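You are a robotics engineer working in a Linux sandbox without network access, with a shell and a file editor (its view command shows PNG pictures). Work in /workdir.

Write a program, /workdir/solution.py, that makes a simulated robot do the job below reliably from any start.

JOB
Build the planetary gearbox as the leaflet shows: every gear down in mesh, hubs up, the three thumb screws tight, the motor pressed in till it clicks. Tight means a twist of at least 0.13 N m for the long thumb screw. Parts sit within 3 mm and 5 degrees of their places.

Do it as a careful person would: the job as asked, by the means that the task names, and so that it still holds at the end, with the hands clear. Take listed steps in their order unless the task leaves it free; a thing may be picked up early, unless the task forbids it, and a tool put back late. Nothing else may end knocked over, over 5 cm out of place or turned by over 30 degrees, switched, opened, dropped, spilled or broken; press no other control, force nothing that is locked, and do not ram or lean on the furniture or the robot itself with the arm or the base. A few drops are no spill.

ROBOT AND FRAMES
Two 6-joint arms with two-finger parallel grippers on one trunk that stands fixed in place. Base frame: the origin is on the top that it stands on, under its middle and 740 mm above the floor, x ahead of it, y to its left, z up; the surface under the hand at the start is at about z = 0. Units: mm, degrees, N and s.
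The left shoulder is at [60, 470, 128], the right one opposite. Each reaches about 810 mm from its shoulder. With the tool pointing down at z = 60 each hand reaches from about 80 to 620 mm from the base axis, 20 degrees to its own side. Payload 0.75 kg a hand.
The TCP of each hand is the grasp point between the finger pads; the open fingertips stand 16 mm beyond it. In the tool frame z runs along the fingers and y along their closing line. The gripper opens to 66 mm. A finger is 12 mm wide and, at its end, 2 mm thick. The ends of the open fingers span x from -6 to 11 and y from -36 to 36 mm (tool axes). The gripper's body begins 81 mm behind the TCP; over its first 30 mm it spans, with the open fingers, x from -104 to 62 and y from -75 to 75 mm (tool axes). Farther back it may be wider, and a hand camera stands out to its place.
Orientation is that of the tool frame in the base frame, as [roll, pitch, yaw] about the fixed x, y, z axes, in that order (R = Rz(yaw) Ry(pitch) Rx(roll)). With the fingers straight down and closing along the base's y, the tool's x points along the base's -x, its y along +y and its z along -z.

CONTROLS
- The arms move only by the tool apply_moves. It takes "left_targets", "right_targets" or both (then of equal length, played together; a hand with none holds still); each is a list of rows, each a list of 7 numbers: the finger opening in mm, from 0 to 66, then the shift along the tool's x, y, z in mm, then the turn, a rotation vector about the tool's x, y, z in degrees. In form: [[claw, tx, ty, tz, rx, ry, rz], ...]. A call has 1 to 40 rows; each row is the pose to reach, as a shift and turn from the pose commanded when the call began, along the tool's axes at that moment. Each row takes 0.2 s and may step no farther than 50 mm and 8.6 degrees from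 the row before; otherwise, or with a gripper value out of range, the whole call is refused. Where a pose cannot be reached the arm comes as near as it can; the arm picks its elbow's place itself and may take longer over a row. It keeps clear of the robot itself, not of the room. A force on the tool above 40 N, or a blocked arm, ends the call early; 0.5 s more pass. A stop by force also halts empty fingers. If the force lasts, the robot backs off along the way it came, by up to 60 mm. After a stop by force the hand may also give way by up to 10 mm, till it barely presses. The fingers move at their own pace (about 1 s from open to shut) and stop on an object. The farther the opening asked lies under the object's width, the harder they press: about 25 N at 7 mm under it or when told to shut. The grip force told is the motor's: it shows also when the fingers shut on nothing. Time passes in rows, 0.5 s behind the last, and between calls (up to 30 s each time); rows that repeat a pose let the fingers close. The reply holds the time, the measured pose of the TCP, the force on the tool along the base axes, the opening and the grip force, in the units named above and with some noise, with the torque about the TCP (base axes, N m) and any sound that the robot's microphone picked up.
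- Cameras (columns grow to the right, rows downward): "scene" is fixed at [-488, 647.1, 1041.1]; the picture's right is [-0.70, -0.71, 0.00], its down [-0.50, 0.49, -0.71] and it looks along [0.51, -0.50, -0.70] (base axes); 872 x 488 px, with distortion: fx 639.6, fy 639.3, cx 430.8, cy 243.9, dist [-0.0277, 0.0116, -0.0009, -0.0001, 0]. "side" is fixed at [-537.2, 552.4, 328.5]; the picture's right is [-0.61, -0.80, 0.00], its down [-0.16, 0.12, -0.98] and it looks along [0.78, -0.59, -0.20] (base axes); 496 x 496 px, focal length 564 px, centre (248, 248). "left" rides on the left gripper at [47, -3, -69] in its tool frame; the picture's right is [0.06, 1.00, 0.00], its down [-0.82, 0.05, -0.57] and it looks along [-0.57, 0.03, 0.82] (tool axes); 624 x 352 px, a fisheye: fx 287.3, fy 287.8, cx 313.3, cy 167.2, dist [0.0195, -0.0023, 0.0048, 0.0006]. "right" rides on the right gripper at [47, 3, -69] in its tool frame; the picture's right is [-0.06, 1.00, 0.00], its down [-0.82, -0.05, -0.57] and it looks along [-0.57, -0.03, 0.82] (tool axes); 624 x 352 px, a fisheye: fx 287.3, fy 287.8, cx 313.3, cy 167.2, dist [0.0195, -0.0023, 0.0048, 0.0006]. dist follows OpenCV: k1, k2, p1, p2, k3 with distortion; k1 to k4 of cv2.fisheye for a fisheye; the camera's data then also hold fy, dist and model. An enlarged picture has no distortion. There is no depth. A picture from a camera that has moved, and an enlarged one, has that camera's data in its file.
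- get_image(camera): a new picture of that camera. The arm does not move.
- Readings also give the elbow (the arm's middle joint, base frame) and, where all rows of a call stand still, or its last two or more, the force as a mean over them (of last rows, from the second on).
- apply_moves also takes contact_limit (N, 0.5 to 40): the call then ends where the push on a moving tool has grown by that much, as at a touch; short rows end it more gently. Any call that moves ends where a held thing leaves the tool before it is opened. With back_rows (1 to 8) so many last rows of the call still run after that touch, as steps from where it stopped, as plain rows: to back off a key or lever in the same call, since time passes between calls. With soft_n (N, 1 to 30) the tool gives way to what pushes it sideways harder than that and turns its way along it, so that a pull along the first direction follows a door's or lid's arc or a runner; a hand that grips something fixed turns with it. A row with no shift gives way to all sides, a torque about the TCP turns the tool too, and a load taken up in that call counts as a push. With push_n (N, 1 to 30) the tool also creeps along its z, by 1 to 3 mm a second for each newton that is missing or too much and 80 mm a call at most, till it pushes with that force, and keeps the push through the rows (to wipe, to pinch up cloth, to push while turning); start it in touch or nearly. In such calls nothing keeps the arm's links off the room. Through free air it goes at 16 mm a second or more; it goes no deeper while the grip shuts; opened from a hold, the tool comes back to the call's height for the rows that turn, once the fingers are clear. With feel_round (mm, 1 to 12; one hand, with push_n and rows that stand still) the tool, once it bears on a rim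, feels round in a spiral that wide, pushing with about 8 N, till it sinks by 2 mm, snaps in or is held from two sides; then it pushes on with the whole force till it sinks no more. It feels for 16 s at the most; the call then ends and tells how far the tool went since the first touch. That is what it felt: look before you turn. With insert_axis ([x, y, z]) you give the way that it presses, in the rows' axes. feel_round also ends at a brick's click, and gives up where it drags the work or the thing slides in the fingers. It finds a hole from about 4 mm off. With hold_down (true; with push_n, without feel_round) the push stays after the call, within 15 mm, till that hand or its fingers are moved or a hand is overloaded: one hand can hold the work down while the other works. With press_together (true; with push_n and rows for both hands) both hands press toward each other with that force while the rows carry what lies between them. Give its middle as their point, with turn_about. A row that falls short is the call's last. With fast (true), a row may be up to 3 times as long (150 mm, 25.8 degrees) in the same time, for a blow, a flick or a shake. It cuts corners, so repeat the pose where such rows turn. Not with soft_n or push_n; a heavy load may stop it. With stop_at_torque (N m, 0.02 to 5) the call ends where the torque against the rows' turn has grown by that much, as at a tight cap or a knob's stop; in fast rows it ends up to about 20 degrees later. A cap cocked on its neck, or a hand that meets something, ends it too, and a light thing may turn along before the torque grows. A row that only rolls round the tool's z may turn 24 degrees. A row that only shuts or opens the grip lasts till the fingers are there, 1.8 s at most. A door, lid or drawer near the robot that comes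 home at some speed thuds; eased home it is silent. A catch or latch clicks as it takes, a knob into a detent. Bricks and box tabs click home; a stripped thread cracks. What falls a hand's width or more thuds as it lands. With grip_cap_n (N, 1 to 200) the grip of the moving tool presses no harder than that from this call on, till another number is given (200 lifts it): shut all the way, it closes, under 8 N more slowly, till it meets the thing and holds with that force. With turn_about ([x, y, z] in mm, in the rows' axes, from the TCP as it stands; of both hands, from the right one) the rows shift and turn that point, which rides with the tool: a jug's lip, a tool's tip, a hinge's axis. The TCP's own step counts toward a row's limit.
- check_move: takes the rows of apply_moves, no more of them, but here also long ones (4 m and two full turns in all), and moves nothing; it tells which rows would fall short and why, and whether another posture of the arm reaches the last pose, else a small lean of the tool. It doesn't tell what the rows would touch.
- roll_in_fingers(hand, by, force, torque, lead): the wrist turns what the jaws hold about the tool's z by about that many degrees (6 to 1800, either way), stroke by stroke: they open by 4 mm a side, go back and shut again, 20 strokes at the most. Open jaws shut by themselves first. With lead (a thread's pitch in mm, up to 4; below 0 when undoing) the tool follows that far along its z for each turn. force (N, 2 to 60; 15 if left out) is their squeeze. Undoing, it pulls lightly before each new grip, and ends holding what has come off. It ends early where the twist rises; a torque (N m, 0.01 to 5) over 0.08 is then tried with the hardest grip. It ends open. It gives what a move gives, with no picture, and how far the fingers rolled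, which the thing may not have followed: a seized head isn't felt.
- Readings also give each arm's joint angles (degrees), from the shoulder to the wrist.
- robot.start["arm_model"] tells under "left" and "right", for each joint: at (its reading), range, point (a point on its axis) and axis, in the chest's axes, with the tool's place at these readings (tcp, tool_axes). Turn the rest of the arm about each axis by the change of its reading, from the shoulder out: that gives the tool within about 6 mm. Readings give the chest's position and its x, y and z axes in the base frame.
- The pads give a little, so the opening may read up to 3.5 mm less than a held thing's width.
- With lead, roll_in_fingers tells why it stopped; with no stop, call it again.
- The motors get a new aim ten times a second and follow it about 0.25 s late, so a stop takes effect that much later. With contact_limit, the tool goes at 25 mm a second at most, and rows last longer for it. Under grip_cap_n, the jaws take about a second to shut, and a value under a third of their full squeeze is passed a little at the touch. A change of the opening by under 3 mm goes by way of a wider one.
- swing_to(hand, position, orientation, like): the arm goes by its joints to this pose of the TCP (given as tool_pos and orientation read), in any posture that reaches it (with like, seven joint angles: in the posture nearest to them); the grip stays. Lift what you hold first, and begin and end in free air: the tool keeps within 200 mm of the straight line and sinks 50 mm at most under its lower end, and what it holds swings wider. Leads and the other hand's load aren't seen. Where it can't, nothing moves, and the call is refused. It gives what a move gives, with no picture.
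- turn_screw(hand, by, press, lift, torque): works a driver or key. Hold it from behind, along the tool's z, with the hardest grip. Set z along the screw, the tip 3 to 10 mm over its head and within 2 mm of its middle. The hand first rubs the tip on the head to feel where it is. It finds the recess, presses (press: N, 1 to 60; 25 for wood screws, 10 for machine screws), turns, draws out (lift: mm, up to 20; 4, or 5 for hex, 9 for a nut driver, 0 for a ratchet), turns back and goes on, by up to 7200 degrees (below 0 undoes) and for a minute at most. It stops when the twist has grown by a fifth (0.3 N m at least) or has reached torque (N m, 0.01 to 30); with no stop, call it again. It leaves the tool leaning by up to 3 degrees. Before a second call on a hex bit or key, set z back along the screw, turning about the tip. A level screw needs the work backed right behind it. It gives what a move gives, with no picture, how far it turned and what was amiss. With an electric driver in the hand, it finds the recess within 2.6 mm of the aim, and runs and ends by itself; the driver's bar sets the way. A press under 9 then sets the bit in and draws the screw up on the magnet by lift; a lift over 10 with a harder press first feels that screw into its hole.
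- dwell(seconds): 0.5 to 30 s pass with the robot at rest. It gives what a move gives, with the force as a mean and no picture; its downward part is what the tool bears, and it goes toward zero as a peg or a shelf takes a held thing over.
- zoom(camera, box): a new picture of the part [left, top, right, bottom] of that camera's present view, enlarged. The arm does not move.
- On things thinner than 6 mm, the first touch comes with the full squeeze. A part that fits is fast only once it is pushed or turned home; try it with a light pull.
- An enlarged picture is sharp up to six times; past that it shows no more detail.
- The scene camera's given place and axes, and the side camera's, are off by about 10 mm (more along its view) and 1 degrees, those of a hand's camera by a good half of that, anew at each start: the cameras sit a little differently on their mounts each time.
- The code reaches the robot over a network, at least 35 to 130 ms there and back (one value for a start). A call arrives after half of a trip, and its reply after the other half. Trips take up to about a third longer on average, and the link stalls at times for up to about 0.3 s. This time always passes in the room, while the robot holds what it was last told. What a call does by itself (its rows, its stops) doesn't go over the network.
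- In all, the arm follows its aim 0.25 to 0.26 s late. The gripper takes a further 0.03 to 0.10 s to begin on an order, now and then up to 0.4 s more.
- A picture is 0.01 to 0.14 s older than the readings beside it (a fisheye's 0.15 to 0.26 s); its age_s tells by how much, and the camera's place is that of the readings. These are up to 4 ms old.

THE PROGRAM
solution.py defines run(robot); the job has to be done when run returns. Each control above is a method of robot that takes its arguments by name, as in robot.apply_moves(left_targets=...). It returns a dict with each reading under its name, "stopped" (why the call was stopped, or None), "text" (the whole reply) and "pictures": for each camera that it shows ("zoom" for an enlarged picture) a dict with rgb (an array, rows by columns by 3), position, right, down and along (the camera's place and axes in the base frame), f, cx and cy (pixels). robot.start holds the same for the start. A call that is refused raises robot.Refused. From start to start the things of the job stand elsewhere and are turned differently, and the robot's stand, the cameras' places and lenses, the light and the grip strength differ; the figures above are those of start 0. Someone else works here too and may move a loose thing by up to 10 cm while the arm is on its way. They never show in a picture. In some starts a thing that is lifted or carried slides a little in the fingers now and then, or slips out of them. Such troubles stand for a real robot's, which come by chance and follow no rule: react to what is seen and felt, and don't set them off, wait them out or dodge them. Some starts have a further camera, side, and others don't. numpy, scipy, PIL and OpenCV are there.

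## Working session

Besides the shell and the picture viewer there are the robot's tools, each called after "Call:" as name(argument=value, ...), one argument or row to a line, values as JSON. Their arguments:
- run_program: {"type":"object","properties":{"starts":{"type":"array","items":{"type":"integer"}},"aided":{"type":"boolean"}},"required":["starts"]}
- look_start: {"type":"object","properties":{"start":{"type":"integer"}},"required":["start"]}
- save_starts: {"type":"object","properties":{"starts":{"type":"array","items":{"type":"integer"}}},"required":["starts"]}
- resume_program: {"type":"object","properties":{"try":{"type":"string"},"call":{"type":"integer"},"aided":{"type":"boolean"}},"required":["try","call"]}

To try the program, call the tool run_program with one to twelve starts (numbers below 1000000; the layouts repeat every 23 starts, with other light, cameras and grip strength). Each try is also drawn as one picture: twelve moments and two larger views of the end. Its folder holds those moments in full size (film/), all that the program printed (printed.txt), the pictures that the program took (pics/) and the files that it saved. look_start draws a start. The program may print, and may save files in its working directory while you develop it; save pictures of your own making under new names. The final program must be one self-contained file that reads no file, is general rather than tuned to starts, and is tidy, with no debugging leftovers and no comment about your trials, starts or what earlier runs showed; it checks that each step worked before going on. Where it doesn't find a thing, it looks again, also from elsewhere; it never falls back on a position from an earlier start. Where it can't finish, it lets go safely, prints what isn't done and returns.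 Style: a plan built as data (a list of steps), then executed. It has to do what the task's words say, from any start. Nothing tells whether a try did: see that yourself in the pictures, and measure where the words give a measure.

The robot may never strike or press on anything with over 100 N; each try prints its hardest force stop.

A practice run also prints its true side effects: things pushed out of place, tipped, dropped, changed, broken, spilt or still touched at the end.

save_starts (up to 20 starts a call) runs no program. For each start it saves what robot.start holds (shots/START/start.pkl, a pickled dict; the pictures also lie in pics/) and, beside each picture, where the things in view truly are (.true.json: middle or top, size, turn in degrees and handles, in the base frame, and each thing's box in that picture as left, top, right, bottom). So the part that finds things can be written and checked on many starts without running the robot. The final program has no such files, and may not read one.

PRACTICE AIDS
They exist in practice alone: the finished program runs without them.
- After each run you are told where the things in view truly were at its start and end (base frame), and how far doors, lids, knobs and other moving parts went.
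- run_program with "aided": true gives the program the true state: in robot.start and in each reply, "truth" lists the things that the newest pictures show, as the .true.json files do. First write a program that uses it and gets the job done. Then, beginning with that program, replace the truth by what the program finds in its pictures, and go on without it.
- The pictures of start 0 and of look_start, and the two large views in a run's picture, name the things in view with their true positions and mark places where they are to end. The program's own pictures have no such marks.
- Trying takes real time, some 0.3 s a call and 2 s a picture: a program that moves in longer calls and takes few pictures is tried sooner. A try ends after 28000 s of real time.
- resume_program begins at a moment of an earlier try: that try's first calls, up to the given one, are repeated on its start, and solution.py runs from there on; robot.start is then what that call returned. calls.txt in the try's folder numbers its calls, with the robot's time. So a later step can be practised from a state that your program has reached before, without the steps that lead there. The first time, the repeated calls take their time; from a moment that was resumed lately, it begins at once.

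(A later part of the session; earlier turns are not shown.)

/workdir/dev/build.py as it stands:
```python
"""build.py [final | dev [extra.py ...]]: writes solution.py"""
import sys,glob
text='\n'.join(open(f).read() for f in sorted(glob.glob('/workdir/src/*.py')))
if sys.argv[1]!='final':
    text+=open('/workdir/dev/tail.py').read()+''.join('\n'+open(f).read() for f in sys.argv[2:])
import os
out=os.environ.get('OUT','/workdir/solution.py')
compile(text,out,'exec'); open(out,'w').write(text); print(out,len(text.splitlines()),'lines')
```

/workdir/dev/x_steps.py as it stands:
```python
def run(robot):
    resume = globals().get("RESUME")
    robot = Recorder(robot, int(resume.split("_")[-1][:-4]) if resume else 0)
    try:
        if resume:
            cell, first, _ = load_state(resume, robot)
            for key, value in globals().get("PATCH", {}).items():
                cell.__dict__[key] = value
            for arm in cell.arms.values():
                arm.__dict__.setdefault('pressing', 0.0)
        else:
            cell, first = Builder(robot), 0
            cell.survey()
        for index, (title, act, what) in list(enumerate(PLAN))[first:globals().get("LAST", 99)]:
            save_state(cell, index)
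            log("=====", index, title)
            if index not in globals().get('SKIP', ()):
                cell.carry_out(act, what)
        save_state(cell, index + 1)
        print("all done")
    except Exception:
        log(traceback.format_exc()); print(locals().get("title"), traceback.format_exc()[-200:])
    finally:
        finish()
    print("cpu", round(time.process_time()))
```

```bash
cd /workdir; cat src/50_arm.py src/60_cell.py
```

```text
# ---------------------------------------------------------------- an arm with its gripper and camera

class Trouble(Exception):
    """A step did not work."""


def read_pose(reply, side):
    return pose(Rotation.from_euler("xyz", reply[side + "_orientation"], degrees=True).as_matrix(), reply[side + "_tool_pos"])


def camera_pose(picture):
    axes = np.transpose([picture[key] for key in ("right", "down", "along")])
    return pose(Rotation.from_matrix(axes).as_matrix(), picture["position"])


def between(A, B, step=25.0, degrees=5.5):
    """The poses on the straight way from A to B, without A."""
    spin = turn_vector(B[:3, :3] @ A[:3, :3].T)
    n = max(1, math.ceil(max(norm(B[:3, 3] - A[:3, 3]) / step, math.degrees(norm(spin)) / degrees)))
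    return [pose(turn(spin * k) @ A[:3, :3], A[:3, 3] + k * (B[:3, 3] - A[:3, 3])) for k in np.arange(1, n + 1) / n]


def raised(T, height):
    return pose(p=(0, 0, height)) @ T


def facing_of(T):
    return yaw_of(T @ DOWN)


def tips_at(x, y, z, yaw=0.0, lean=0.0):
    """The tool's pose with the fingers down and their tips at that point; a lean turns the camera's view downward."""
    return flat(x, y, z, yaw) @ pose(turn([0, math.radians(lean), 0])) @ DOWN @ pose(p=-TIP)


class Arm:
    PLAY = adjoint(pose(p=WRIST)) @ spread(0.25, 0.13, 0.25) @ adjoint(pose(p=WRIST)).T
    LINK = 303.0
    ELBOW_ROOM = {"left": 220.0, "right": 130.0}    # a wall stands behind the right arm

    def __init__(self, robot, side, belief):
        self.robot, self.side, self.sign = robot, side, 1 if side == "left" else -1
        self.lens, self.chain = robot.start["pictures"][side], Chain(belief, robot.start, side)
        self.tool = Node(belief, self.chain, np.eye(4), self.PLAY)
        self.fingers = Node(belief, self.tool, np.eye(4), spread(0.1, 0.1, 0.1))
        self.command = self.reading = read_pose(robot.start, side)
        self.mount = inv(self.reading) @ camera_pose(self.lens)
        self.camera = Node(belief, self.tool, self.mount, spread(5, 0.6, 0.6))
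        self.opening, self.held, self.facing, self.pinned = 66.0, None, 0.0, False
        self.bias, self.heading, self.pressing = np.zeros(6), np.zeros(6), 0.0
        self.read(robot.start)

    def read(self, reply):
        self.reply, self.width = reply, reply[self.side + "_width"]
        self.push = reply.get(self.side + "_mean force", reply[self.side + "_contact_force"])[2]
        self.track(read_pose(reply, self.side), np.radians(reply[self.side + "_joint angles"])[Chain.USED])

    def track(self, reading, joints):
        moved = untwist(inv(self.reading) @ reading)
        self.reading, self.chain.q = reading, self.chain.inverse(reading, joints)
        self.tool.fade(math.exp(-0.02 - norm(moved[:3]) / 80 - norm(moved[3:]) / 0.3), self.PLAY)

    def place(self):
        return self.tool.place()

    def joints_for(self, goal, near=None):
        return self.chain.readings_for(goal @ inv(self.tool.local), self.chain.q if near is None else near)

    def lead(self, q):
        """How far the motors' aim must lie ahead of the joints, against weight and friction."""
        load = max(0.35, self.chain.levers(q)[1])
        weight, friction = np.array([0, -1.15 * load, -0.38, 0, 0, 0]), np.array([0.1, 0.85 * load, 0.23, 0.2, 0.15, 0.08])
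        return np.radians(weight + friction * self.heading) + self.bias

    def rows(self, commands):
        steps = [untwist(inv(self.command) @ C) for C in commands]
        return {self.side + "_targets": [[self.opening, *v[:3].tolist(), *np.degrees(v[3:]).tolist()] for v in steps]}

    def send(self, commands, **options):
        """Gives the motors these aims, in as few calls as can be."""
        commands = [C for A, B in zip([self.command, *commands], commands) for C in between(A, B, 48, 8.3)]
        for first in range(0, len(commands), 40):
            batch = commands[first:first + 40]
            self.read(self.robot.apply_moves(**self.rows(batch), **options))
            self.command = batch[-1]
            fault = self.reply["stopped"] or next((v for k, v in self.reply.items() if "out of reach" in k), None)
            if fault:
                self.halted()
                raise Trouble(f"the {self.side} arm did not get through: {fault}")

    def halted(self):
        """After a stop the arm holds itself where it is, and rows count from there."""
        self.command, self.heading, self.pressing, self.pinned = self.reading, np.zeros(6), 0.0, False
        self.bias = self.bias - self.lead(self.chain.q)

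    def rise_to(self, height):
        for _ in range(4):
            if self.place()[2, 3] < height - 4:
                self.send([raised(self.command, height - self.place()[2, 3])])

    def follow(self, goals, rest=0):
        """Takes the tool through these true poses."""
        if min(map(self.elbow_room, goals)) < min(0.0, self.elbow_room(self.place())):
            raise Trouble(f"the {self.side} elbow would come too near the wall")
        q, commands = self.chain.q, []
        for goal in goals:
            q, before = self.joints_for(goal, q), q
            self.heading = np.where(np.abs(q - before) > math.radians(0.02), np.sign(q - before), self.heading)
            commands.append(self.chain.forward(q + self.lead(q))[0])
        self.send(commands + commands[-1:] * rest)

    def move(self, goal, rest=0, step=25.0):
        self.follow(between(self.place(), goal, step), rest)

    def swing(self, goal):
        """Goes there by the joints, which also tells anew what the motors aim at."""
        self.heading, self.bias = np.zeros(6), np.zeros(6)
        q = self.joints_for(goal)
        self.command = self.chain.forward(q + self.lead(q))[0]
        angles = Rotation.from_matrix(self.command[:3, :3]).as_euler("xyz", degrees=True)
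        self.read(self.robot.swing_to(hand=self.side, position=self.command[:3, 3].tolist(), orientation=angles.tolist(),
                                      like=np.degrees(np.insert(q, 2, 0)).tolist()))
        self.pinned = True

    def miss(self, goal, point=TIP):
        """How far that point of the tool is from where the goal puts it."""
        return carry(self.place(), point) - carry(goal, point)

    def arrive(self, goal, point, rest):
        """Brings that point of the tool straight down onto its goal. A slight swivel about it keeps all joints
        sliding, so that their friction is the same each time and the miss can be learnt."""
        spot = carry(goal, point)
        outward = (spot - self.chain.points[0]) * (1, 1, 0)
        start = pose(turn(outward / norm(outward) * math.radians(1.3)), spot + (0, 0, 12)) @ pose(p=-spot) @ goal
        self.follow([*between(self.place(), start), start, *between(start, goal, 4.5)], rest)
        miss = self.joints_for(goal) - self.chain.q
        self.bias = np.clip(self.bias + np.interp(norm(self.miss(goal)), (1.5, 4), (0.35, 0.9)) * miss, -0.04, 0.04)

    def settle(self, goal, tolerance, point=TIP, height=1.5, tries=12, rest=2):
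        """Arrives again and again till the miss is small, asking a little less each time."""
        for attempt in range(tries):
            self.arrive(goal, point, rest)
            miss = self.miss(goal, point) / (1 + 0.12 * attempt)
            if norm(miss[:2]) < tolerance and abs(miss[2]) < height:
                return

    def sink(self, depth, step=3.0, rest=3):
        """Goes on straight down from where the tool is, with the motors' aim as far ahead as it is now."""
        q, start = self.chain.q, self.place()
        ahead = self.chain.inverse(self.command, q) - q
        commands = [self.chain.forward(self.joints_for(goal) + ahead)[0] for goal in between(start, raised(start, -depth), step)]
        self.send(commands + commands[-1:] * rest)

    def relax(self):
        """Takes the friction's share out of the motors' aim, so that the hand does not creep on."""
        self.heading = np.zeros(6)
        self.send([self.chain.forward(self.chain.q + self.lead(self.chain.q))[0]])

    def grip(self, opening, rest=1, **options):
        self.opening = float(np.clip(opening, 0, 66))
        self.send([self.command] * (1 + rest), **options)

    def holds(self):
        return self.width > self.opening + 2.5

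    def roll_to(self, degrees, opening, press=0.0, step=23.0, **options):
        """Sets the fingers and turns the last joint to that angle, pressing down meanwhile. Tells if a torque ended it."""
        by = degrees - math.degrees(self.chain.q[5])
        count, shift = max(1, math.ceil(abs(by) / step)), press - self.pressing
        rows = [[opening, 0, 0, 0, 0, 0, 0]] * 2 + [[opening, 0, 0, shift, 0, 0, by * k / count] for k in range(count + 1)]
        self.read(self.robot.apply_moves(**{self.side + "_targets": rows}, **options))
        self.command, self.opening, self.pressing = self.command @ flat(z=shift, yaw=by), opening, press
        stopped = self.reply["stopped"]
        if stopped:
            self.halted()
            if "torque" not in stopped:
                raise Trouble(f"the {self.side} hand did not get round: {stopped}")
        return bool(stopped)

    def press(self, force):
        """Pushes along the fingers with that force for a moment."""
        self.read(self.robot.apply_moves(**self.rows([self.command] * 16), push_n=force))
        self.halted()

    def strain(self, T):
        """How awkward a pose is: by the turn of the hand, the stretch of the arm and the room behind the elbow."""
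        wrist = carry(T, WRIST) - self.chain.points[1]
        roll = wrap(math.degrees(math.atan2(wrist[1], wrist[0])) - facing_of(T))
        excess = np.array([2.5 * (norm(wrist) - 530), 3 * (150 - norm(wrist[:2])), 6 * (abs(roll) - 150),
                           6 * (25 - self.elbow_room(T))])
        return wrap(facing_of(T) + 10 * self.sign) ** 2 + (excess.clip(0) ** 2).sum()

    def elbow_room(self, T):
        """How much farther the elbow may swing outward at that pose of the tool."""
        wrist = carry(T, WRIST) - self.chain.points[1]
        rise = math.atan2(wrist[2], norm(wrist[:2])) + math.acos(min(1.0, norm(wrist) / (2 * self.LINK)))
        return self.ELBOW_ROOM[self.side] - self.sign * self.LINK * math.cos(rise) * wrist[1] / norm(wrist[:2])

    def reaches(self, goals):
        """Whether the arm can go through these poses without meeting its limits or the robot."""
        q, commands = self.chain.q, []
        for goal in goals:
            q = self.joints_for(goal, q)
            leeway = np.ptp(self.chain.limits, axis=1) / 2 - np.abs(q - self.chain.limits.mean(1))
            if leeway.min() < 0.1 or self.elbow_room(goal) < 3:
                return False
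            commands.append(self.chain.forward(q)[0])
        return not any("fall short" in key for key in self.robot.check_move(**self.rows(commands)))

    def picture(self, points, margin=1.1):
        """An enlarged picture that holds these points of the base frame."""
        seen = carry(inv(self.camera.place()), points)
        seen = seen[:, :2] / np.maximum(seen[:, 2:], 10)
        (u, v), half = (seen.max(0) + seen.min(0)) / 2, np.clip(margin * np.ptp(seen, axis=0).max() / 2, 0.19, 0.8)
        u, v = np.clip(u, half - 1.3, 1.3 - half), np.clip(v, -0.55, 0.55)
        lens = np.array([[self.lens["f"], 0, self.lens["cx"]], [0, self.lens["fy"], self.lens["cy"]], [0, 0, 1]])
        left, middle, right = cv2.fisheye.distortPoints(np.array([[[u - half, v], [u, v], [u + half, v]]]), lens,
                                                        np.array(self.lens["dist"], float))[0]
        rows, columns = self.lens["rgb"].shape[:2]
        y = float(np.clip((left[1] + 2 * middle[1] + right[1]) / 4, 11, rows - 11))
        box = [max(0.0, float(left[0])), y - 10, min(float(columns), float(right[0])), y + 10]
        picture = self.robot.zoom(camera=self.side, box=box)["pictures"]["zoom"]
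        self.track(camera_pose(picture) @ inv(self.mount), self.chain.q)
        return View(picture)

# ---------------------------------------------------------------- seeing and getting about

VANTAGES = ((170, 150), (190, 310), (70, 335), (70, 190), (150, 360), (30, 260), (110, 100), (270, 230), (270, 60))
GAUGING = ((0, 0, 134, 0, 0), (0, 30, 114, -70, 0), (10, -40, 104, 35, 12), (0, 110, 154, -50, -10))


def hull(part):
    """Points of the base frame that enclose the part."""
    ring = [polar(part.kind.radius, a) for a in range(0, 360, 30)]
    return carry(part.place(), [[x, y, z] for x, y in ring for z in (0, part.kind.height)])


def keep_off(way, point, centre, distance):
    """Bends the way so that this point of the tool comes no nearer to an upright axis than it need."""
    rays = [(carry(T, point) - centre) * (1, 1, 0) for T in way]
    least = min(distance, norm(rays[0]), norm(rays[-1]))
    return [pose(p=ray * max(0.0, least / norm(ray) - 1)) @ T for T, ray in zip(way, rays)]


class Cell:
    """The two arms and all that they know of the table."""

    def __init__(self, robot):
        self.belief = Belief()
        self.arms = {side: Arm(robot, side, self.belief) for side in ("left", "right")}
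        self.loose, self.built, self.holders, self.homes = [], [], [], {}
        self.stand = self.active = None

    # seeing

    def blur(self, frame, node, shape):
        """The errors of a fit that its edges do not show: those of the lens and of the model."""
        middle = shape.points.mean(0)
        eye = inv(self.belief.between(frame, node)[0])[:3, 3] - middle
        angle = math.degrees(0.08 / norm(shape.points - middle, axis=1).mean())
        noise = spread(0.05 + 0.0003 * norm(eye), angle, angle)
        noise[:3, :3] += 0.003 ** 2 * np.outer(eye, eye)
        return adjoint(pose(p=middle)) @ noise @ adjoint(pose(p=middle)).T

    def screens(self, arm, place, without=None):
        """What may hide a thing at that place from the arm's camera."""
        back = inv(arm.camera.place())
        near = [p for p in self.built + self.loose if norm(p.place()[:2, 3] - place[:2, 3]) < 130]
        things = [(p.kind.shape, back @ p.place(), 0.6) for p in near + [arm.held] if p and p is not without]
        things += [(holder_shape(*p.kind.holder), back @ p.place(), 0.6) for p in near if p in self.loose and p.kind.holder]
        return [(finger_shape(round(arm.width)), back @ arm.place(), 1.5), *things]

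    def observe(self, arm, view, part, least=0.33):
        """Fits the part to the picture and learns from it, if it is there. A surprise is put down to the part's moving."""
        shape, others = part.kind.shape, self.screens(arm, part.place(), part)
        T, noise = self.belief.between(arm.camera, part)[0], self.blur(arm.camera, part, shape)
        doubt = self.belief.doubt(arm.camera, part) + noise
        fit = view.locate(shape, T, doubt, others)
        if not fit.beats(least):
            return False
        change = untwist(inv(T) @ fit.T)
        if change @ np.linalg.solve(doubt, change) > 4.5 ** 2:
            part.loosen(np.diag(change ** 2))
            if part in self.built:
                self.stand.loosen(spread((norm(change[:2]), norm(change[:2]), 0), 0, math.degrees(change[5])))
            fit = view.fit(shape, T, doubt + np.diag(change ** 2), others, fit.T)
        self.belief.learn(arm.camera, part, fit, noise)
        return True

    def look(self, arm, part, margin=1.25, least=0.33):
        return self.observe(arm, arm.picture(hull(part), margin), part, least)

    def look_at_work(self, arm):
        """Sees the gearbox anew, and what the hand holds over it."""
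        covers = [p for p in self.built if p.kind in (BLUE, GREEN, LID)]
        marks = [p for p in self.built if p.kind in (STAND, RING) or p in covers[-1:]]
        for part in marks[1:]:
            part.loosen(spread(0.07, 0.1, 2 if part.kind in (BLUE, GREEN) else 0.15))
        top = marks[-1].place()[2, 3] + marks[-1].kind.height
        frame = carry(self.stand.place(), [[*polar(60, a), z] for a in range(0, 360, 30) for z in (top - 25, top)])
        for shift, turned_by, margin in ((0.2, 0.15, 1.0), (4, 3, 1.1), (14, 8, 1.5), (35, 12, 2.5)):
            self.stand.loosen(spread((shift, shift, 0), 0, turned_by))
            view = arm.picture(frame, margin)
            if any([self.observe(arm, view, part, 0.33 if shift < 5 else 0.4) for part in marks[::-1]]):
                return shift < 5 or self.look_at_work(arm)
        raise Trouble("the gearbox is not to be seen")

    def spot(self, arm, view, kind):
        """Adds the parts of that kind which the picture shows and which are not yet known."""
        camera = arm.camera.place()
        taken = [(p.kind.shape, inv(camera) @ p.place()) for p in self.built + self.loose]
        for score, x, y, yaw in view.spot(camera, kind.outline, kind.rests + kind.level, self.missing(kind) + 2, taken):
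            if self.missing(kind) < 1 or score < (0.18 if kind.shape.colour else 0.3):
                break
            if any(norm(p.place()[:2, 3] - (x, y)) < 14 for p in self.loose):
                continue
            place = flat(x, y, kind.rests, yaw)
            ray = carry(inv(place), camera[:3, 3]) - (0, 0, kind.level)
            doubt = spread(2, 0.7, 120)
            doubt[:3, :3] += 5 ** 2 * np.outer(ray, ray) / ray[2] ** 2
            others = self.screens(arm, place)
            if kind.holder:
                others.append((holder_shape(*kind.holder), inv(camera) @ place, 2))
            fit = view.locate(kind.shape, inv(camera) @ place, doubt, others)
            if fit.beats(0.25) and view.painted_share(kind.shape, fit.T, others) > 0.4:
                self.loose.append(Part(self.belief, kind, arm.camera, fit.T, doubt * np.r_[np.ones(5), 0.002]))
                self.loose[-1].hang_on(None)
                if not self.look(arm, self.loose[-1], 1.5, 0.4):
                    self.loose.pop()

    def missing(self, kind):
        held = [arm.held for arm in self.arms.values() if arm.held]
        return kind.count - sum(p.kind is kind for p in self.built + self.loose + held)

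    def overlook(self, x, y):
        """A wide picture from high over that place."""
        arm = self.arm_at(y)
        arm.opening = 66.0
        self.travel(arm, min((tips_at(x, y, 195, yaw * arm.sign, 20) for yaw in (0, -40, -80)), key=arm.strain), rest=4)
        return arm, arm.picture(carry(arm.camera.place(), [[-0.62, -0.62, 1], [0.62, 0.62, 1]] * np.array(100)), 1.0)

    def scan(self, x, y):
        arm, view = self.overlook(x, y)
        for kind in LOOSE:
            if self.missing(kind) > 0:
                self.spot(arm, view, kind)

    def find(self, kind):
        """The loose part of that kind that is nearest to the stand; looks round if any is not known."""
        near = self.homes.get(kind, self.stand.place())[:2, 3]
        places = [(x, sign * y) for x, y in VANTAGES for sign in (1, -1)]
        for x, y in sorted(places, key=lambda place: (place[1] * near[1] < 0, norm(place - near + (40, 0)))):
            if self.missing(kind) < 1:
                break
            self.scan(x, y)
        parts = [p for p in self.loose if p.kind is kind]
        if not parts:
            raise Trouble(f"no {kind.name} is to be seen")
        return min(parts, key=lambda p: norm(p.place()[:2, 3] - self.stand.place()[:2, 3]))

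    # getting about

    def arm_at(self, y):
        """The arm on that side, with the other one out of its way."""
        arm = self.arms["left" if y > 0 else "right"]
        if self.active not in (None, arm):
            self.park(self.active)
        self.active = arm
        return arm

    def park(self, arm):
        self.travel(arm, tips_at(200, 320 * arm.sign, 205))

    def clear_height(self, arm, T):
        """The height of the TCP at which the hand, at that pose, passes over everything with what it holds."""
        discs = [(carry(T, TIP), arm.opening / 2 + 22), (carry(T, [55, 0, -55]), 40), (carry(T, [0, 0, -65]), 115)]
        if arm.held:
            discs.append((carry(T @ arm.held.local, [0, 0, -arm.held.kind.below]), arm.held.kind.radius))
        things = [(p.place()[:3, 3] + (0, 0, p.kind.height), min(p.kind.radius, 60)) for p in self.built + self.loose]
        things += [*self.holders, (np.array([0, 0, 56.0]), 1000)]
        return T[2, 3] + 16 + max(top[2] - low[2] for low, size in discs for top, radius in things
                                  if norm(top[:2] - low[:2]) < size + radius + 15)

    def travel(self, arm, goal, rest=0):
        """Goes up, across and down to the goal, round the trunk and over all that is known."""
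        if not arm.pinned:
            arm.rise_to(max(arm.place()[2, 3] + 8, self.clear_height(arm, arm.place())))
            arm.swing(raised(arm.place(), 4))
        start = arm.place()
        way = [start, *between(start, goal, 18)]
        way = keep_off(keep_off(way, WRIST, arm.chain.points[1], 195), (0, 0, 0), (0, 0, 0), 145)
        run = np.cumsum([0] + [norm(B[:2, 3] - A[:2, 3]) for A, B in zip(way, way[1:])])
        if run[-1] < 12:
            return arm.follow(way[1:], rest)
        needs = np.array([self.clear_height(arm, T) for T in way])
        needs[[0, -1]] = np.maximum(needs[[0, -1]], (start[2, 3], goal[2, 3]))
        rising = np.maximum.accumulate(needs)
        heights = np.minimum(rising, np.maximum.accumulate(needs[::-1])[::-1])
        heights = (heights[None] - 0.9 * np.abs(run[None] - run[:, None])).max(1)
        way = [raised(T, z - T[2, 3]) for T, z in zip(way, heights)]
        arm.follow([*between(start, way[0], 15), *way, *between(way[-1], goal, 15)], rest)

    # getting to know the robot and the table

    def gauge_camera(self, arm):
        """Finds how the camera sits on the hand, from where it sees the fingers."""
        good = 0
        for opening in (46, 62, 30, 54, 38):
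            arm.grip(opening, rest=3)
            shape = finger_shape(opening)
            view = arm.picture(carry(arm.place(), [[3, side * (opening / 2 + 16), 5] for side in (-1, 1)]), 1.2)
            T, noise = self.belief.between(arm.camera, arm.fingers)[0], self.blur(arm.camera, arm.fingers, shape)
            fit = view.locate(shape, T, self.belief.doubt(arm.camera, arm.fingers) + noise)
            if fit.score > 0.5:
                self.belief.learn(arm.camera, arm.fingers, fit, noise)
                good += 1
            if good == 2:
                return
        raise Trouble(f"the {arm.side} camera does not show the fingers")

    def find_stand(self):
        for x, y in ((150, 40), (150, -40), (230, 60), (230, -60)):
            arm, view = self.overlook(x, y)
            camera = arm.camera.place()
            for _, x, y, _ in view.spot(camera, STAND.outline, STAND.level, 2):
                fit = view.locate(STAND.shape, inv(camera) @ flat(x, y), spread((5, 5, 8), 3, 120), self.screens(arm, camera))
                if fit.score > 0.35:
                    place = camera @ fit.T
                    return Part(self.belief, STAND, None, flat(*place[:2, 3], 0, yaw_of(place)), spread((25, 25, 0.3), 0.05, 5))
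        raise Trouble("the stand is not to be seen")

    def gauge_arm(self, arm):
        """Finds how far the joints stand off their readings, from views of the stand in different postures."""
        x, y = self.stand.place()[:2, 3]
        for dx, dy, z, yaw, lean in GAUGING:
            self.travel(arm, tips_at(x + dx, y + arm.sign * dy, z, arm.sign * yaw, lean), rest=4)
            if not self.look(arm, self.stand, 0.9):
                self.stand.loosen(spread((3, 3, 0), 0, 2))

    def survey(self):
        """Gauges the cameras and the arms, and finds the stand and the parts."""
        for arm in self.arms.values():
            arm.swing(tips_at(200, 320 * arm.sign, 205))
            self.gauge_camera(arm)
        self.stand = self.find_stand()
        self.built.append(self.stand)
        for sign in (self.active.sign, -self.active.sign):
            self.gauge_arm(self.arm_at(sign))
            for x, y in VANTAGES[:4]:
                self.scan(x, sign * y)
        for kind in LOOSE:
            self.homes[kind] = next((p for p in self.loose if p.kind is kind), self.stand).place()
            self.find(kind)
```

```bash
cd /workdir; cat src/00_head.py src/20_models.py; cat src/40_belief.py
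```

```text
"""Builds the planetary gearbox of the leaflet with two arms and their hand cameras.

Every part is known as a wire model. Fitting these models to enlarged hand-camera pictures tells
where the parts lie, how a part sits in the fingers and how the arm's readings differ from the truth.
"""
import functools
import itertools
import math
from dataclasses import dataclass

import cv2
import numpy as np
from scipy.linalg import block_diag
from scipy.spatial import ConvexHull
from scipy.spatial.transform import Rotation

inv = np.linalg.inv
norm = np.linalg.norm


# ---------------------------------------------------------------- rigid motions (mm, radians)

def turn(vector):
    return cv2.Rodrigues(np.asarray(vector, float))[0]


def turn_vector(R):
    return Rotation.from_matrix(R).as_rotvec()


def pose(R=None, p=(0, 0, 0)):
    T = np.eye(4)
    if R is not None:
        T[:3, :3] = R
    T[:3, 3] = p
    return T


def flat(x=0.0, y=0.0, z=0.0, yaw=0.0):
    """An upright pose; the yaw is in degrees."""
    return pose(turn([0, 0, math.radians(yaw)]), (x, y, z))


def yaw_of(T):
    return math.degrees(math.atan2(T[1, 0] - T[0, 1], T[0, 0] + T[1, 1]))


def upright(T):
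    return flat(*T[:3, 3], yaw_of(T))


def tilt_of(T):
    return math.degrees(math.acos(min(1.0, max(-1.0, T[2, 2]))))


def wrap(angle, period=360.0):
    return (angle + period / 2) % period - period / 2


def twist(v):
    """The small motion with the shift v[:3] and the rotation vector v[3:]."""
    return pose(turn(v[3:]), v[:3])


def untwist(T):
    return np.r_[T[:3, 3], turn_vector(T[:3, :3])]


def carry(T, points):
    return np.asarray(points, float) @ T[:3, :3].T + T[:3, 3]


def polar(radius, degrees):
    return radius * math.cos(math.radians(degrees)), radius * math.sin(math.radians(degrees))


def spread(shift, tilt, yaw):
    """A covariance for a small motion, from deviations in mm and degrees."""
    return np.diag(np.r_[np.broadcast_to(shift, 3), np.radians(np.broadcast_to(tilt, 2)), math.radians(yaw)] ** 2)


def adjoint(T):
    """Maps a small motion given in a frame into the frame in which that frame has the pose T."""
    R, (x, y, z) = T[:3, :3], T[:3, 3]
    A = np.zeros((6, 6))
    A[:3, :3] = A[3:, 3:] = R
    A[:3, 3:] = np.array([[0, -z, y], [z, 0, -x], [-y, x, 0]]) @ R
    return A


# ---------------------------------------------------------------- the parts (origin at the foot, z up)

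THIRDS = (0, 120, 240)
LEGS = [polar(48, a) for a in THIRDS]
PINS = [polar(24, a + 60) for a in THIRDS]
DOWN = pose(np.diag([-1.0, 1.0, -1.0]))
TIP, WRIST = np.array([2.5, 0.0, 16.0]), np.array([0.0, 0.0, -200.0])


def hue_band(middle, half, least_saturation):
    return lambda hue, saturation, value: ((np.abs(wrap(hue - middle)) < half) & (saturation > least_saturation)
                                           & (value > 0.05))


COLOURS = {"blue": hue_band(218, 22, 0.45), "green": hue_band(130, 35, 0.33), "orange": hue_band(24, 11, 0.55),
           "yellow": hue_band(51, 14, 0.5), "red": hue_band(2, 13, 0.5)}


def turned(degrees, points):
    return [tuple(carry(flat(yaw=degrees), [x, y, 0])[:2]) for x, y in points]


def square(half, cut=0.0):
    corner = [(half, half - cut), (half - cut, half)] if cut else [(half, half)]
    return [p for a in range(0, 360, 90) for p in turned(a, corner)]


def stand_shape():
    s = Shape(2.0, 360)
    for side in (-1, 1):
        s.line([side * 64.9, -65, 12.55], [side * 64.9, 65, 12.55])
        s.line([-60, side * 69.85, 12.55], [60, side * 69.85, 12.55])
    s.circle(56.75, 34.75)
    s.tube(56.75, 31, 34.75, bore=7.9, sides=False)
    s.spacing = 1.2
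    for r, z in ((18.73, 40), (18.73, 34.75), (14.15, 39.7), (14.15, 36.65), (7.93, 36.65)):
        s.circle(r, z)
    s.tube(18.73, 34.75, 39.2, bore=14.15, sides=False)
    s.spacing = 0.8
    for at in LEGS:
        s.circle(5.3, 34.75, at)
    return s


def bearing_shape():
    s = Shape(1.0)
    for r, z in ((14, 7.54), (13.46, 8), (11.92, 8), (8.01, 8), (6.47, 8), (5.93, 7.54), (14, 0.5)):
        s.circle(r, z)
    s.tube(14, 0, 7.54, bore=5.93)
    return s


def carrier_shape(top, colour):
    s = Shape(1.2, 120, colour)
    s.circle(28.89, top)
    s.circle(28.89, top - 5.4)
    s.tube(28.89, top - 5.4, top, sides=False)
    s.painted(15, top)
    s.spacing = 0.6
    for at, height in [(at, 15.4) for at in PINS] + [((0, 0), 8.4)]:
        s.circle(2.1, top + height, at)
        s.circle(3.0, top + height - 1.38, at)
        s.tube(3.0, top, top + height - 1.38, at=at)
    return s


def ring_shape():
    s = Shape(1.3, 120, "orange")
    s.tube(42.49, 19.6, 28, bore=36, sides=False)
    s.painted(40.4, 28, n=24)
    for a, at in zip(THIRDS, LEGS):
        s.circle(42.49, 28, arc=(a + 8, a + 112))
        s.circle(42.49, 19.6, arc=(a + 8, a + 112))
        s.circle(7.93, 28, at, arc=(a - 135, a + 135))
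        s.circle(6.01, 28, at)
        s.circle(5.18, 27.33, at)
        s.circle(7.93, 3.2, at)
        s.tube(7.93, 3.2, 27, at=at)
    for a in range(5, 360, 10):
        s.circle(38.25, 28, arc=(a - 2, a + 2))
    return s


def gear_shape(height, mouth, bore, colour):
    s = Shape(0.6, 30, colour)
    for r, z in ((7.5, height - 0.5), (7.5, 8.53), (mouth, height), (bore, height + 0.9 * (bore - mouth) - 0.2)):
        s.circle(r, z)
    s.tube(7.5, 8.53, height - 0.5, bore=bore)
    s.tube(9.6, 0.5, 8.53, sides=False)
    s.painted(5.8, height)
    s.painted(8.6, 8.6)
    tooth = [[r, side * w, z] for r, w in ((9, 1.56), (11.83, 1.38), (13.6, 0.44)) for side in (-1, 1) for z in (1.85, 6.83)]
    for a in range(0, 360, 30):
        ridge = carry(flat(yaw=a), [[9.7, -0.8, 8.53], [13.2, 0, 8.53], [9.7, 0.8, 8.53]])
        for start, end in zip(ridge, [*ridge[1:], carry(flat(yaw=30), ridge[0])]):
            s.line(start, end)
        s.circle(9.6, 0.5, arc=(a + 9, a + 21))
        s.solid(np.vstack([carry(flat(yaw=a), tooth), ridge]), lambda p: norm(p[:2]) > 10 and p[2] < 7.9)
    return s


def lid_shape():
    s = Shape(1.5, 360)
    edge = [p for a in THIRDS for p in turned(a, [(53, -6.83), (56.15, -2.95), (56.15, 2.95), (53, 6.83), polar(37.1, 60)])]
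    s.outline(edge, 34.57)
    s.outline(edge, 27.22)
    s.prism(edge, 27.22, 34.57)
    for half, z in ((24.36, 45), (22.5, 45), (21.3, 43.77), (24.36, 34.57), (21.3, 34.57)):
        s.outline(square(half), z)
    for a in range(0, 360, 90):
        s.prism(turned(a, [(x, y) for x in (21.3, 24.36) for y in (-24.36, 24.36)]), 34.57, 43.77)
    s.spacing = 1.0
    s.circle(11.39, 34.57)
    for at in LEGS:
        s.circle(3.28, 34.57, at)
        s.circle(8, 3, at)
        s.tube(8, 3, 27.22, at=at)
    return s


def screw_shape():
    s = Shape(0.6, 360 / 28)
    a = np.arange(112) * math.pi / 56
    r, rate = 8.76 + 0.27 * np.cos(28 * a), -0.27 * 28 * np.sin(28 * a)
    tangents = np.c_[rate * np.cos(a) - r * np.sin(a), rate * np.sin(a) + r * np.cos(a), 0 * a]
    for z in (107, 95):
        s.add(np.c_[r * np.cos(a), r * np.sin(a), 0 * a + z], tangents / norm(tangents, axis=1, keepdims=True))
    s.tube(8.5, 95, 107, sides=False)
    s.tube(3.0, 0.6, 90)
    s.spacing = 0.2
    s.circle(3.0, 0.6)
    s.spacing = 1.2
    return s


def motor_shape():
    s = Shape(1.2, 90)
    for z in (39.6, 31.75, 8.1, 0):
        s.outline(square(21, 4.4), z)
    s.prism(square(21, 4.4), 0, 39.6)
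    s.spacing = 0.7
    s.circle(4.38, 39.6)
    for at in square(15.5):
        s.circle(2.7, 39.6, at)
    return s


@functools.lru_cache(maxsize=64)
def finger_shape(opening):
    """The two fingers, in the tool's frame."""
    s = Shape(1.2)
    for side in (-1, 1):
        def spot(x, y, z, slope=(0, 0), back=0):
            return [x + slope[0] * back, side * (opening / 2 + y + slope[1] * back), z - back]
        near, outer, far, notch = (8.33, 0.05, 16.2), (8.33, 1.77, 16.2), (-1.49, -0.08, 15.9), (2.02, 1.88, -1.34)
        s.line(spot(*near), spot(*far))
        for corner, slope, back in ((outer, (0.198, 0.444), 35), (far, (-0.364, 0.102), 45),
                                    (notch, (0.184, 0.108), 12), (notch, (-0.36, 0.1), 20)):
            s.line(spot(*corner), spot(*corner, slope, back))
        rails = ((near, (0.198, 0.102)), (outer, (0.198, 0.444)), (far, (-0.364, 0.102)), ((-1.49, 1.7, 15.9), (-0.364, 0.444)))
        s.block([spot(*corner, slope, back) for corner, slope in rails for back in (0, 75)])
    return s


@functools.lru_cache
def holder_shape(radius, top):
    s = Shape(1.0)
    s.tube(radius, top - 45, top)
    return s


def top_view(circles=(), corners=(), colour=None, paint=0.0):
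    """The outline by which a part is first spotted from above."""
    s = Shape(2.0, 90 if corners else 0, colour)
    for r in circles:
        s.circle(r, 0)
    if corners:
        s.outline(corners, 0)
    if colour:
        s.painted(paint, 0)
    return s


@dataclass(eq=False)
class Kind:
    """What is known of a kind of part."""
    name: str
    count: int
    shape: Shape
    outline: Shape
    level: float        # of the outline, over the foot
    radius: float
    height: float
    width: float = 0.0  # between the fingers
    grip: tuple = ()    # where the fingertips go: away from the axis, over the foot
    grip_step: int = 15     # degrees between the possible grips
    grip_start: int = 0
    below: float = 0.0  # how far it reaches under its origin
    rests: float = 8.0  # the usual height of its origin over the table
    holder: tuple = ()  # the radius and the top of the tube that it stands in
    lean: float = 0.0   # of the hand that carries it


STAND = Kind("stand", 1, stand_shape(), top_view((56.75, 18.7)), 34.75, 95, 40, rests=0)
BEARING = Kind("bearing", 1, bearing_shape(), top_view((13.8, 12, 8, 6.2)), 8, 14, 8, 28, (0, 4.4))
BLUE = Kind("blue carrier", 1, carrier_shape(32.6, "blue"), top_view((28.9,), colour="blue", paint=15), 32.6, 29, 48,
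            57.8, (0, 27), holder=(12, 26))
GREEN = Kind("green carrier", 1, carrier_shape(24.6, "green"), top_view((28.9,), colour="green", paint=15), 24.6, 29, 40,
             57.8, (0, 19.6))
RING = Kind("ring gear", 2, ring_shape(), top_view((42.5,), colour="orange", paint=40), 28, 56, 28, 8.5, (38.3, 20.5), 120, 60)
PLANET = Kind("planet gear", 6, gear_shape(17.5, 3.6, 3.2, "yellow"), top_view((7.45, 3.15), colour="yellow", paint=5.5),
              17.5, 13.6, 17.5, 15, (0, 10.8))
SUN = Kind("sun gear", 1, gear_shape(30.3, 4.18, 2.71, "red"), top_view((7.45, 4), colour="red", paint=5.5),
           30.3, 13.6, 30.3, 15, (0, 20))
LID = Kind("lid", 1, lid_shape(), top_view((11.4,), square(23.5)), 45, 56, 45, 48.7, (0, 36.5), 90)
SCREW = Kind("thumb screw", 3, screw_shape(), top_view((8.8,)), 107, 9, 107, 17.8, (0, 93.5), rests=9, holder=(7.3, 45),
             lean=-25)
MOTOR = Kind("motor", 1, motor_shape(), top_view((4.4,), square(21, 4.4)), 39.6, 27, 39.6, 42, (0, 27), 90,
             below=24, rests=35, holder=(15, 0))
LOOSE = (BLUE, GREEN, RING, PLANET, SUN, LID, MOTOR, SCREW, BEARING)

# ---------------------------------------------------------------- what is believed of the world

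class Belief:
    """A Kalman filter over a tree of frames: the arms with their errors, the cameras and the parts."""

    def __init__(self):
        self.nodes, self.P = [], np.zeros((0, 0))

    def enter(self, node, covariance):
        node.slots = slice(len(self.P), len(self.P) + len(covariance))
        self.nodes.append(node)
        self.P = block_diag(self.P, covariance)

    def between(self, frame, node):
        """The node's pose in the frame (None: the base), and how its small motions follow from the state's."""
        if frame is None:
            return node.place(), node.slopes()
        T = inv(frame.place()) @ node.place()
        return T, node.slopes() - adjoint(inv(T)) @ frame.slopes()

    def doubt(self, frame, node):
        A = self.between(frame, node)[1]
        return A @ self.P @ A.T

    def learn(self, frame, node, fit, noise):
        """Takes in a fit that was made with this belief, widened by the noise, as its prior."""
        moved = np.zeros(len(self.P))
        for _ in range(3):
            T, A = self.between(frame, node)
            total = self.P @ A.T @ np.linalg.solve(A @ self.P @ A.T + noise, untwist(inv(T) @ fit.T) + A @ moved)
            for other in self.nodes:
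                other.shift((total - moved)[other.slots])
            moved = total
        link = self.P @ A.T
        self.P = self.P - link @ np.linalg.solve(np.eye(6) + fit.information @ (A @ link + noise), fit.information) @ link.T
        self.P = (self.P + self.P.T) / 2

    def assume(self, frame, node, T, covariance):
        """Takes in that the node lies at that pose in the frame."""
        now, prior, information = self.between(frame, node)[0], self.doubt(frame, node), inv(covariance)
        best = now @ twist(prior @ np.linalg.solve(prior + covariance, untwist(inv(now) @ T)))
        self.learn(frame, node, Fit(best, information, 1.0, 0), 1e-12 * np.eye(6))


class Node:
    """A frame that is fixed to its parent, with an uncertain pose."""

    def __init__(self, belief, parent, local, covariance):
        self.belief, self.parent, self.local = belief, parent, local
        belief.enter(self, covariance)

    def place(self):
        return self.parent.place() @ self.local if self.parent else self.local

    def slopes(self):
        A = adjoint(inv(self.local)) @ self.parent.slopes() if self.parent else np.zeros((6, len(self.belief.P)))
        A[:, self.slots] += np.eye(6)
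        return A

    def shift(self, change):
        self.local = self.local @ twist(change)

    def loosen(self, covariance, about=(0, 0, 0)):
        """It may have moved."""
        A = adjoint(pose(p=about))
        self.belief.P[self.slots, self.slots] += A @ covariance @ A.T

    def fade(self, keep, covariance):
        """Forgets all but that share of what was learnt about its departure from the parent."""
        self.local = twist(keep * untwist(self.local))
        self.belief.P[self.slots] *= keep
        self.belief.P[:, self.slots] *= keep
        self.loosen((1 - keep ** 2) * covariance)

    def hang_on(self, parent):
        """From now on it moves with that frame."""
        change = np.eye(len(self.belief.P))
        self.local, change[self.slots] = self.belief.between(parent, self)
        self.parent, self.belief.P = parent, change @ self.belief.P @ change.T


class Part(Node):
    def __init__(self, belief, kind, parent, local, covariance):
        super().__init__(belief, parent, local, covariance)
        self.kind = kind


class Chain:
    """An arm's six joints: its model, its readings, and how far the joints truly stand off these."""

    USED = [0, 1, 3, 4, 5, 6]

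    def __init__(self, belief, start, side):
        model, chest = start["arm_model"][side], np.array(start["chest position"])
        axes = np.array(model["axis"])[self.USED]
        self.axes, self.points = axes / norm(axes, axis=1, keepdims=True), np.array(model["point"])[self.USED] + chest
        self.zero, self.limits = np.radians(model["at"])[self.USED], np.radians(model["range"])[self.USED]
        self.home = pose(Rotation.from_matrix(np.transpose(model["tool_axes"])).as_matrix(), model["tcp"] + chest)
        self.q, self.errors = self.zero, np.zeros(8)
        self.belief, self.parent = belief, Node(belief, None, np.eye(4), spread(0.5, 0.15, 0.01))
        belief.enter(self, np.diag(np.radians([1.5, 0.5, 0.5, 3, 2.5, 3, 0.4, 0.6]) ** 2))

    def forward(self, q):
        """The tool's pose, and its motion in the base frame for a turn of each joint."""
        T, axes, points = np.eye(4), [], []
        for axis, point, angle in zip(self.axes, self.points, q - self.zero):
            axes.append(T[:3, :3] @ axis)
            points.append(carry(T, point))
            R = turn(axis * angle)
            T = T @ pose(R, point - R @ point)
        T = T @ self.home
        return T, np.vstack([np.cross(axes, T[:3, 3] - points).T, np.transpose(axes)])

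    def inverse(self, goal, q):
        for _ in range(40):
            T, J = self.forward(q)
            change = np.linalg.lstsq(J, np.r_[goal[:3, 3] - T[:3, 3], turn_vector(goal[:3, :3] @ T[:3, :3].T)], rcond=None)[0]
            q = q + change / max(1.0, np.abs(change).max() / 0.3)
            if np.abs(change).max() < 1e-5:
                break
        return q

    def levers(self, q):
        """How far the hand's weight acts from each joint, in half metres."""
        return -self.forward(q)[1][2] / 500

    def offsets(self, q):
        """The matrix that turns the errors (a fixed offset a joint, and the sag of two) into angles."""
        return np.c_[np.eye(6), np.diag(self.levers(q))[:, 1:3]]

    def place(self):
        return self.parent.place() @ self.forward(self.q + self.offsets(self.q) @ self.errors)[0]

    def slopes(self):
        T, J = self.forward(self.q + self.offsets(self.q) @ self.errors)
        A = adjoint(inv(T)) @ self.parent.slopes()
        A[:, self.slots] += adjoint(pose(T[:3, :3].T)) @ J @ self.offsets(self.q)
        return A

    def shift(self, change):
        self.errors = self.errors + change

    def readings_for(self, goal, near):
        """The joint readings at which the tool truly has that pose."""
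        q = self.inverse(inv(self.parent.place()) @ goal, near)
        return q - self.offsets(q) @ self.errors
```

```bash
cd /workdir; ls runs | tail -5; ls runs/019_start1/*.pkl; cat > /tmp/x_res.py <<'E'
RESUME="/workdir/runs/019_start1/state_16_501.pkl"; PATCH={"homes":{}}; SKIP=(16,18)
E
python3 dev/build.py dev dev/x_steps.py /tmp/x_res.py; wc -l solution.py
```

```text
016_start1
017_start1
018_start1
019_start1
020_start1
runs/019_start1/calls.pkl
runs/019_start1/state_15_467.pkl
runs/019_start1/state_16_501.pkl
runs/019_start1/state_17_519.pkl
runs/019_start1/state_18_540.pkl
runs/019_start1/state_19_557.pkl
runs/019_start1/views.pkl
/workdir/solution.py 1787 lines
1787 solution.py
```

Call:
resume_program(
  try="019_start1",
  call=501,
)

```text
start 1: the program ran to its end; ended at 939 s after 30 calls; force stops 0; side effects: none; picture: runs/021_start1/film.png
truly, at the start (base frame, mm): gearbox stand middle [164.0, 3.0, 20.0], turned -99.0 degrees; wide ball bearing middle [75.0, 140.0, 13.0], turned -90.0 degrees; blue planet carrier middle [95.0, 330.0, 33.0], turned -90.0 degrees; green planet carrier middle [95.0, 230.0, 29.0], turned -90.0 degrees; orange ring gear middle [230.0, 308.0, 23.0], turned -90.0 degrees; yellow planet gear middle [123.0, -132.0, 18.0], turned -90.0 degrees; yellow planet gear middle [123.0, -192.0, 18.0], turned -83.0 degrees; yellow planet gear middle [123.0, -252.0, 18.0], turned -76.0 degrees; orange ring gear middle [230.0, 172.0, 23.0], turned -90.0 degrees; yellow planet gear middle [63.0, -132.0, 18.0], turned -90.0 degrees; yellow planet gear middle [63.0, -192.0, 18.0], turned -83.0 degrees; yellow planet gear middle [63.0, -252.0, 18.0], turned -76.0 degrees; red sun gear middle [137.0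, 140.0, 24.0], turned -90.0 degrees; grey gearbox lid middle [237.0, -168.0, 32.0], turned -90.0 degrees; long thumb screw middle [195.0, -348.0, 63.0], turned -90.0 degrees; long thumb screw middle [133.0, -348.0, 63.0], turned -90.0 degrees
truly, at the end (base frame, mm): gearbox stand middle [164.0, 3.0, 20.0], turned -99.0 degrees; blue planet carrier middle [164.0, 3.0, 42.0], turned -43.0 degrees; green planet carrier middle [164.0, 3.0, 71.0], turned -57.0 degrees; orange ring gear middle [170.0, 2.0, 70.0], turned -99.0 degrees; yellow planet gear middle [157.0, 26.0, 59.0], turned -89.0 degrees; yellow planet gear middle [187.0, -3.0, 59.0], turned -90.0 degrees; yellow planet gear middle [144.0, -10.0, 84.0], turned -63.0 degrees; orange ring gear middle [170.0, 2.0, 45.0], turned -99.0 degrees; yellow planet gear middle [147.0, -15.0, 59.0], turned -91.0 degrees; yellow planet gear middle [163.0, 26.0, 84.0], turned -90.0 degrees; yellow planet gear middle [185.0, -8.0, 84.0], turned -62.0 degrees; red sun gear middle [164.0, 3.0, 91.0], turned -83.0 degrees; grey gearbox lid middle [173.0, 2.0, 104.0], turned -99.0 degrees; long thumb screw middle [146.0, 48.0, 83.0], turned -162.0 degrees; long thumb screw middle [211.0, -4.0, 83.0], turned -60.0 degrees; long thumb screw middle [134.0, -34.0, 83.0], turned -47.0 degrees
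thumb screw 2 tight le(f"the {self.side} arm did not get through: {fault}")
<run_path>.Trouble: the left arm did not get through: row 1 (row 1: joint 6 at its end (1 is at the shoulder); short by 5.0 mm and 5.0 degrees)

cpu 2
```

```bash
cd /workdir; grep -v "fit ring\|fit stand" runs/021_start1/log.txt | cut -c1-220 | head -90
```

```text
[501 0s] ===== 16 thumb screw 1 tight
[501 0s] ===== 17 thumb screw 2 tight
[502 888s]   travel right to [ 200. -320.  205.] yaw 0 miss [ 0.28 -0.3  -0.25]
[503 893s]   travel left to [141.66  51.64 152.46] yaw -30 miss [-1.78  0.89 -3.42]
[504 893s]       fit lid: 0.61 n366 paint 1.0 d [-0.42 -0.17 -0.12] [ 0.   -0.14 -0.15] chi 1.2 f669 0.1s
[505 896s]    * apply_moves {'left hand out of reach, approached as far as the arm can': 'row 10 (row 10: joint 6 at its end (1 is at the shoulder); short by 1.0 mm and 19.0 degrees)'}
[505 896s]   roll_to (-160, 23.3) False q6 175.0 axis [142.3   50.94 147.93] F [-0.7  3.4 -1.9] T -0.01 w 22.9 g 0.0
[506 896s]       fit thumb screw: 0.55 n171 paint 1.0 d [0.13 1.93 0.13] [ 0.78 -0.25  0.49] chi 2.2 f1270 0.4s
[506 896s]   see_screw head in tool [ 0.53 -0.58 26.67] in lid [-23.49  41.61 -51.62]
[507 900s]   arrive   miss [-1.71 -0.41 -0.21] turn [ -0.38   0.3  -80.99] F [ 0.36 -0.22  1.99]
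[508 907s]   arrive   miss [-1.15 -0.48 -0.55] turn [ -0.53  -0.04 -78.99] F [-0.5   0.47  2.02]
[509 913s]   arrive   miss [-0.21 -0.04  0.01] turn [ -0.62  -0.37 -79.09] F [ 0.01 -0.43  2.47]
[510 916s]   offset thumb screw [ 0.51  0.04 -0.62] tilt 0.2 turn 1.0
[511 919s]   roll_to (160, 0) False q6 -127.9 axis [141.44  51.04 131.47] F [-1.9  8.   3.6] T 0.06 w 16.8 g 10.4
[512 921s]   roll_to (-160, 23.3) False q6 -96.4 axis [142.51  48.68 132.  ] F [0.4 1.5 0.9] T -0.05 w 22.8 g 0.0
[513 921s]       fit thumb screw: 0.54 n161 paint 1.0 d [-0.41  0.21 -0.46] [-0.03  0.05  0.85] chi 0.7 f1062 0.3s
[513 921s]   see_screw head in tool [ 0.3  -1.56 11.03] in lid [-23.58  41.5  -51.95]
[514 925s]   arrive   miss [ 0.91 -2.35  0.08] turn [ -0.32  -0.29 -79.12] F [ 0.12 -0.78  1.83]
[515 926s]    * apply_moves {'left hand out of reach, approached as far as the arm can': 'row 1 (row 1: joint 6 at its end (1 is at the shoulder); short by 2.0 mm and 8.0 degrees)'}
[515 926s]   TROUBLE in arrive : the left arm did not get through: row 1 (row 1: joint 6 at its end (1 is at the shoulder); short by 2.0 mm and 8.0 degrees)
[516 927s]   grip (23.3,) width 22.8 force 0.0 tips [145.28  48.   129.52] F [-0.24  1.21  0.76]
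[519 930s]    * apply_moves {'left hand out of reach, approached as far as the arm can': 'row 4 (row 4: joint 6 at its end (1 is at the shoulder); short by 1.0 mm and 22.0 degrees)'}
[519 930s]   roll_to (0, 23.3) False q6 -175.2 axis [144.22  51.85 153.79] F [-0.5  0.8 -2. ] T -0.03 w 22.8 g 0.0
[519 930s]   recover False
[522 932s]    * apply_moves {'left hand out of reach, approached as far as the arm can': 'row 1 (row 1: joint 6 at its end (1 is at the shoulder); short by 4.0 mm and 5.0 degrees)'}
[522 932s]   TROUBLE in travel : the left arm did not get through: row 1 (row 1: joint 6 at its end (1 is at the shoulder); short by 4.0 mm and 5.0 degrees)
[522 932s]   recover False
[525 935s]    * apply_moves {'left hand out of reach, approached as far as the arm can': 'row 1 (row 1: joint 6 at its end (1 is at the shoulder); short by 4.0 mm and 5.0 degrees)'}
[525 935s]   TROUBLE in travel : the left arm did not get through: row 1 (row 1: joint 6 at its end (1 is at the shoulder); short by 4.0 mm and 5.0 degrees)
[525 935s]   recover False
[528 937s]    * apply_moves {'left hand out of reach, approached as far as the arm can': 'row 1 (row 1: joint 6 at its end (1 is at the shoulder); short by 4.0 mm and 5.0 degrees)'}
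[528 937s]   TROUBLE in travel : the left arm did not get through: row 1 (row 1: joint 6 at its end (1 is at the shoulder); short by 4.0 mm and 5.0 degrees)
[528 937s]   recover False
[531 939s]    * apply_moves {'left hand out of reach, approached as far as the arm can': 'row 1 (row 1: joint 6 at its end (1 is at the shoulder); short by 5.0 mm and 5.0 degrees)'}
[531 939s]   TROUBLE in travel : the left arm did not get through: row 1 (row 1: joint 6 at its end (1 is at the shoulder); short by 5.0 mm and 5.0 degrees)
[531 939s]   recover False
[531 939s] Traceback (most recent call last):
  File "solution.py", line 1778, in run
    cell.carry_out(act, what)
    ~~~~~~~~~~~~~~^^^^^^^^^^^
  File "solution.py", line 1564, in carry_out
    return act(self, seat)
  File "solution.py", line 1477, in tighten
    self.travel(arm, self.over_screw(arm, screw, -15, -30 * arm.sign), rest=4)
    ~~~~~~~~~~~^^^^^^^^^^^^^^^^^^^^^^^^^^^^^^^^^^^^^^^^^^^^^^^^^^^^^^^^^^^^^^^
  File "solution.py", line 1694, in call
    out = plain(self, *a, **k)
  File "solution.py", line 1198, in travel
    return arm.follow(way[1:], rest)
           ~~~~~~~~~~^^^^^^^^^^^^^^^
  File "solution.py", line 913, in follow
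    self.send(commands + commands[-1:] * rest)
    ~~~~~~~~~^^^^^^^^^^^^^^^^^^^^^^^^^^^^^^^^^
  File "solution.py", line 892, in send
    raise Trouble(f"the {self.side} arm did not get through: {fault}")
<run_path>.Trouble: the left arm did not get through: row 1 (row 1: joint 6 at its end (1 is at the shoulder); short by 5.0 mm and 5.0 degrees)
```

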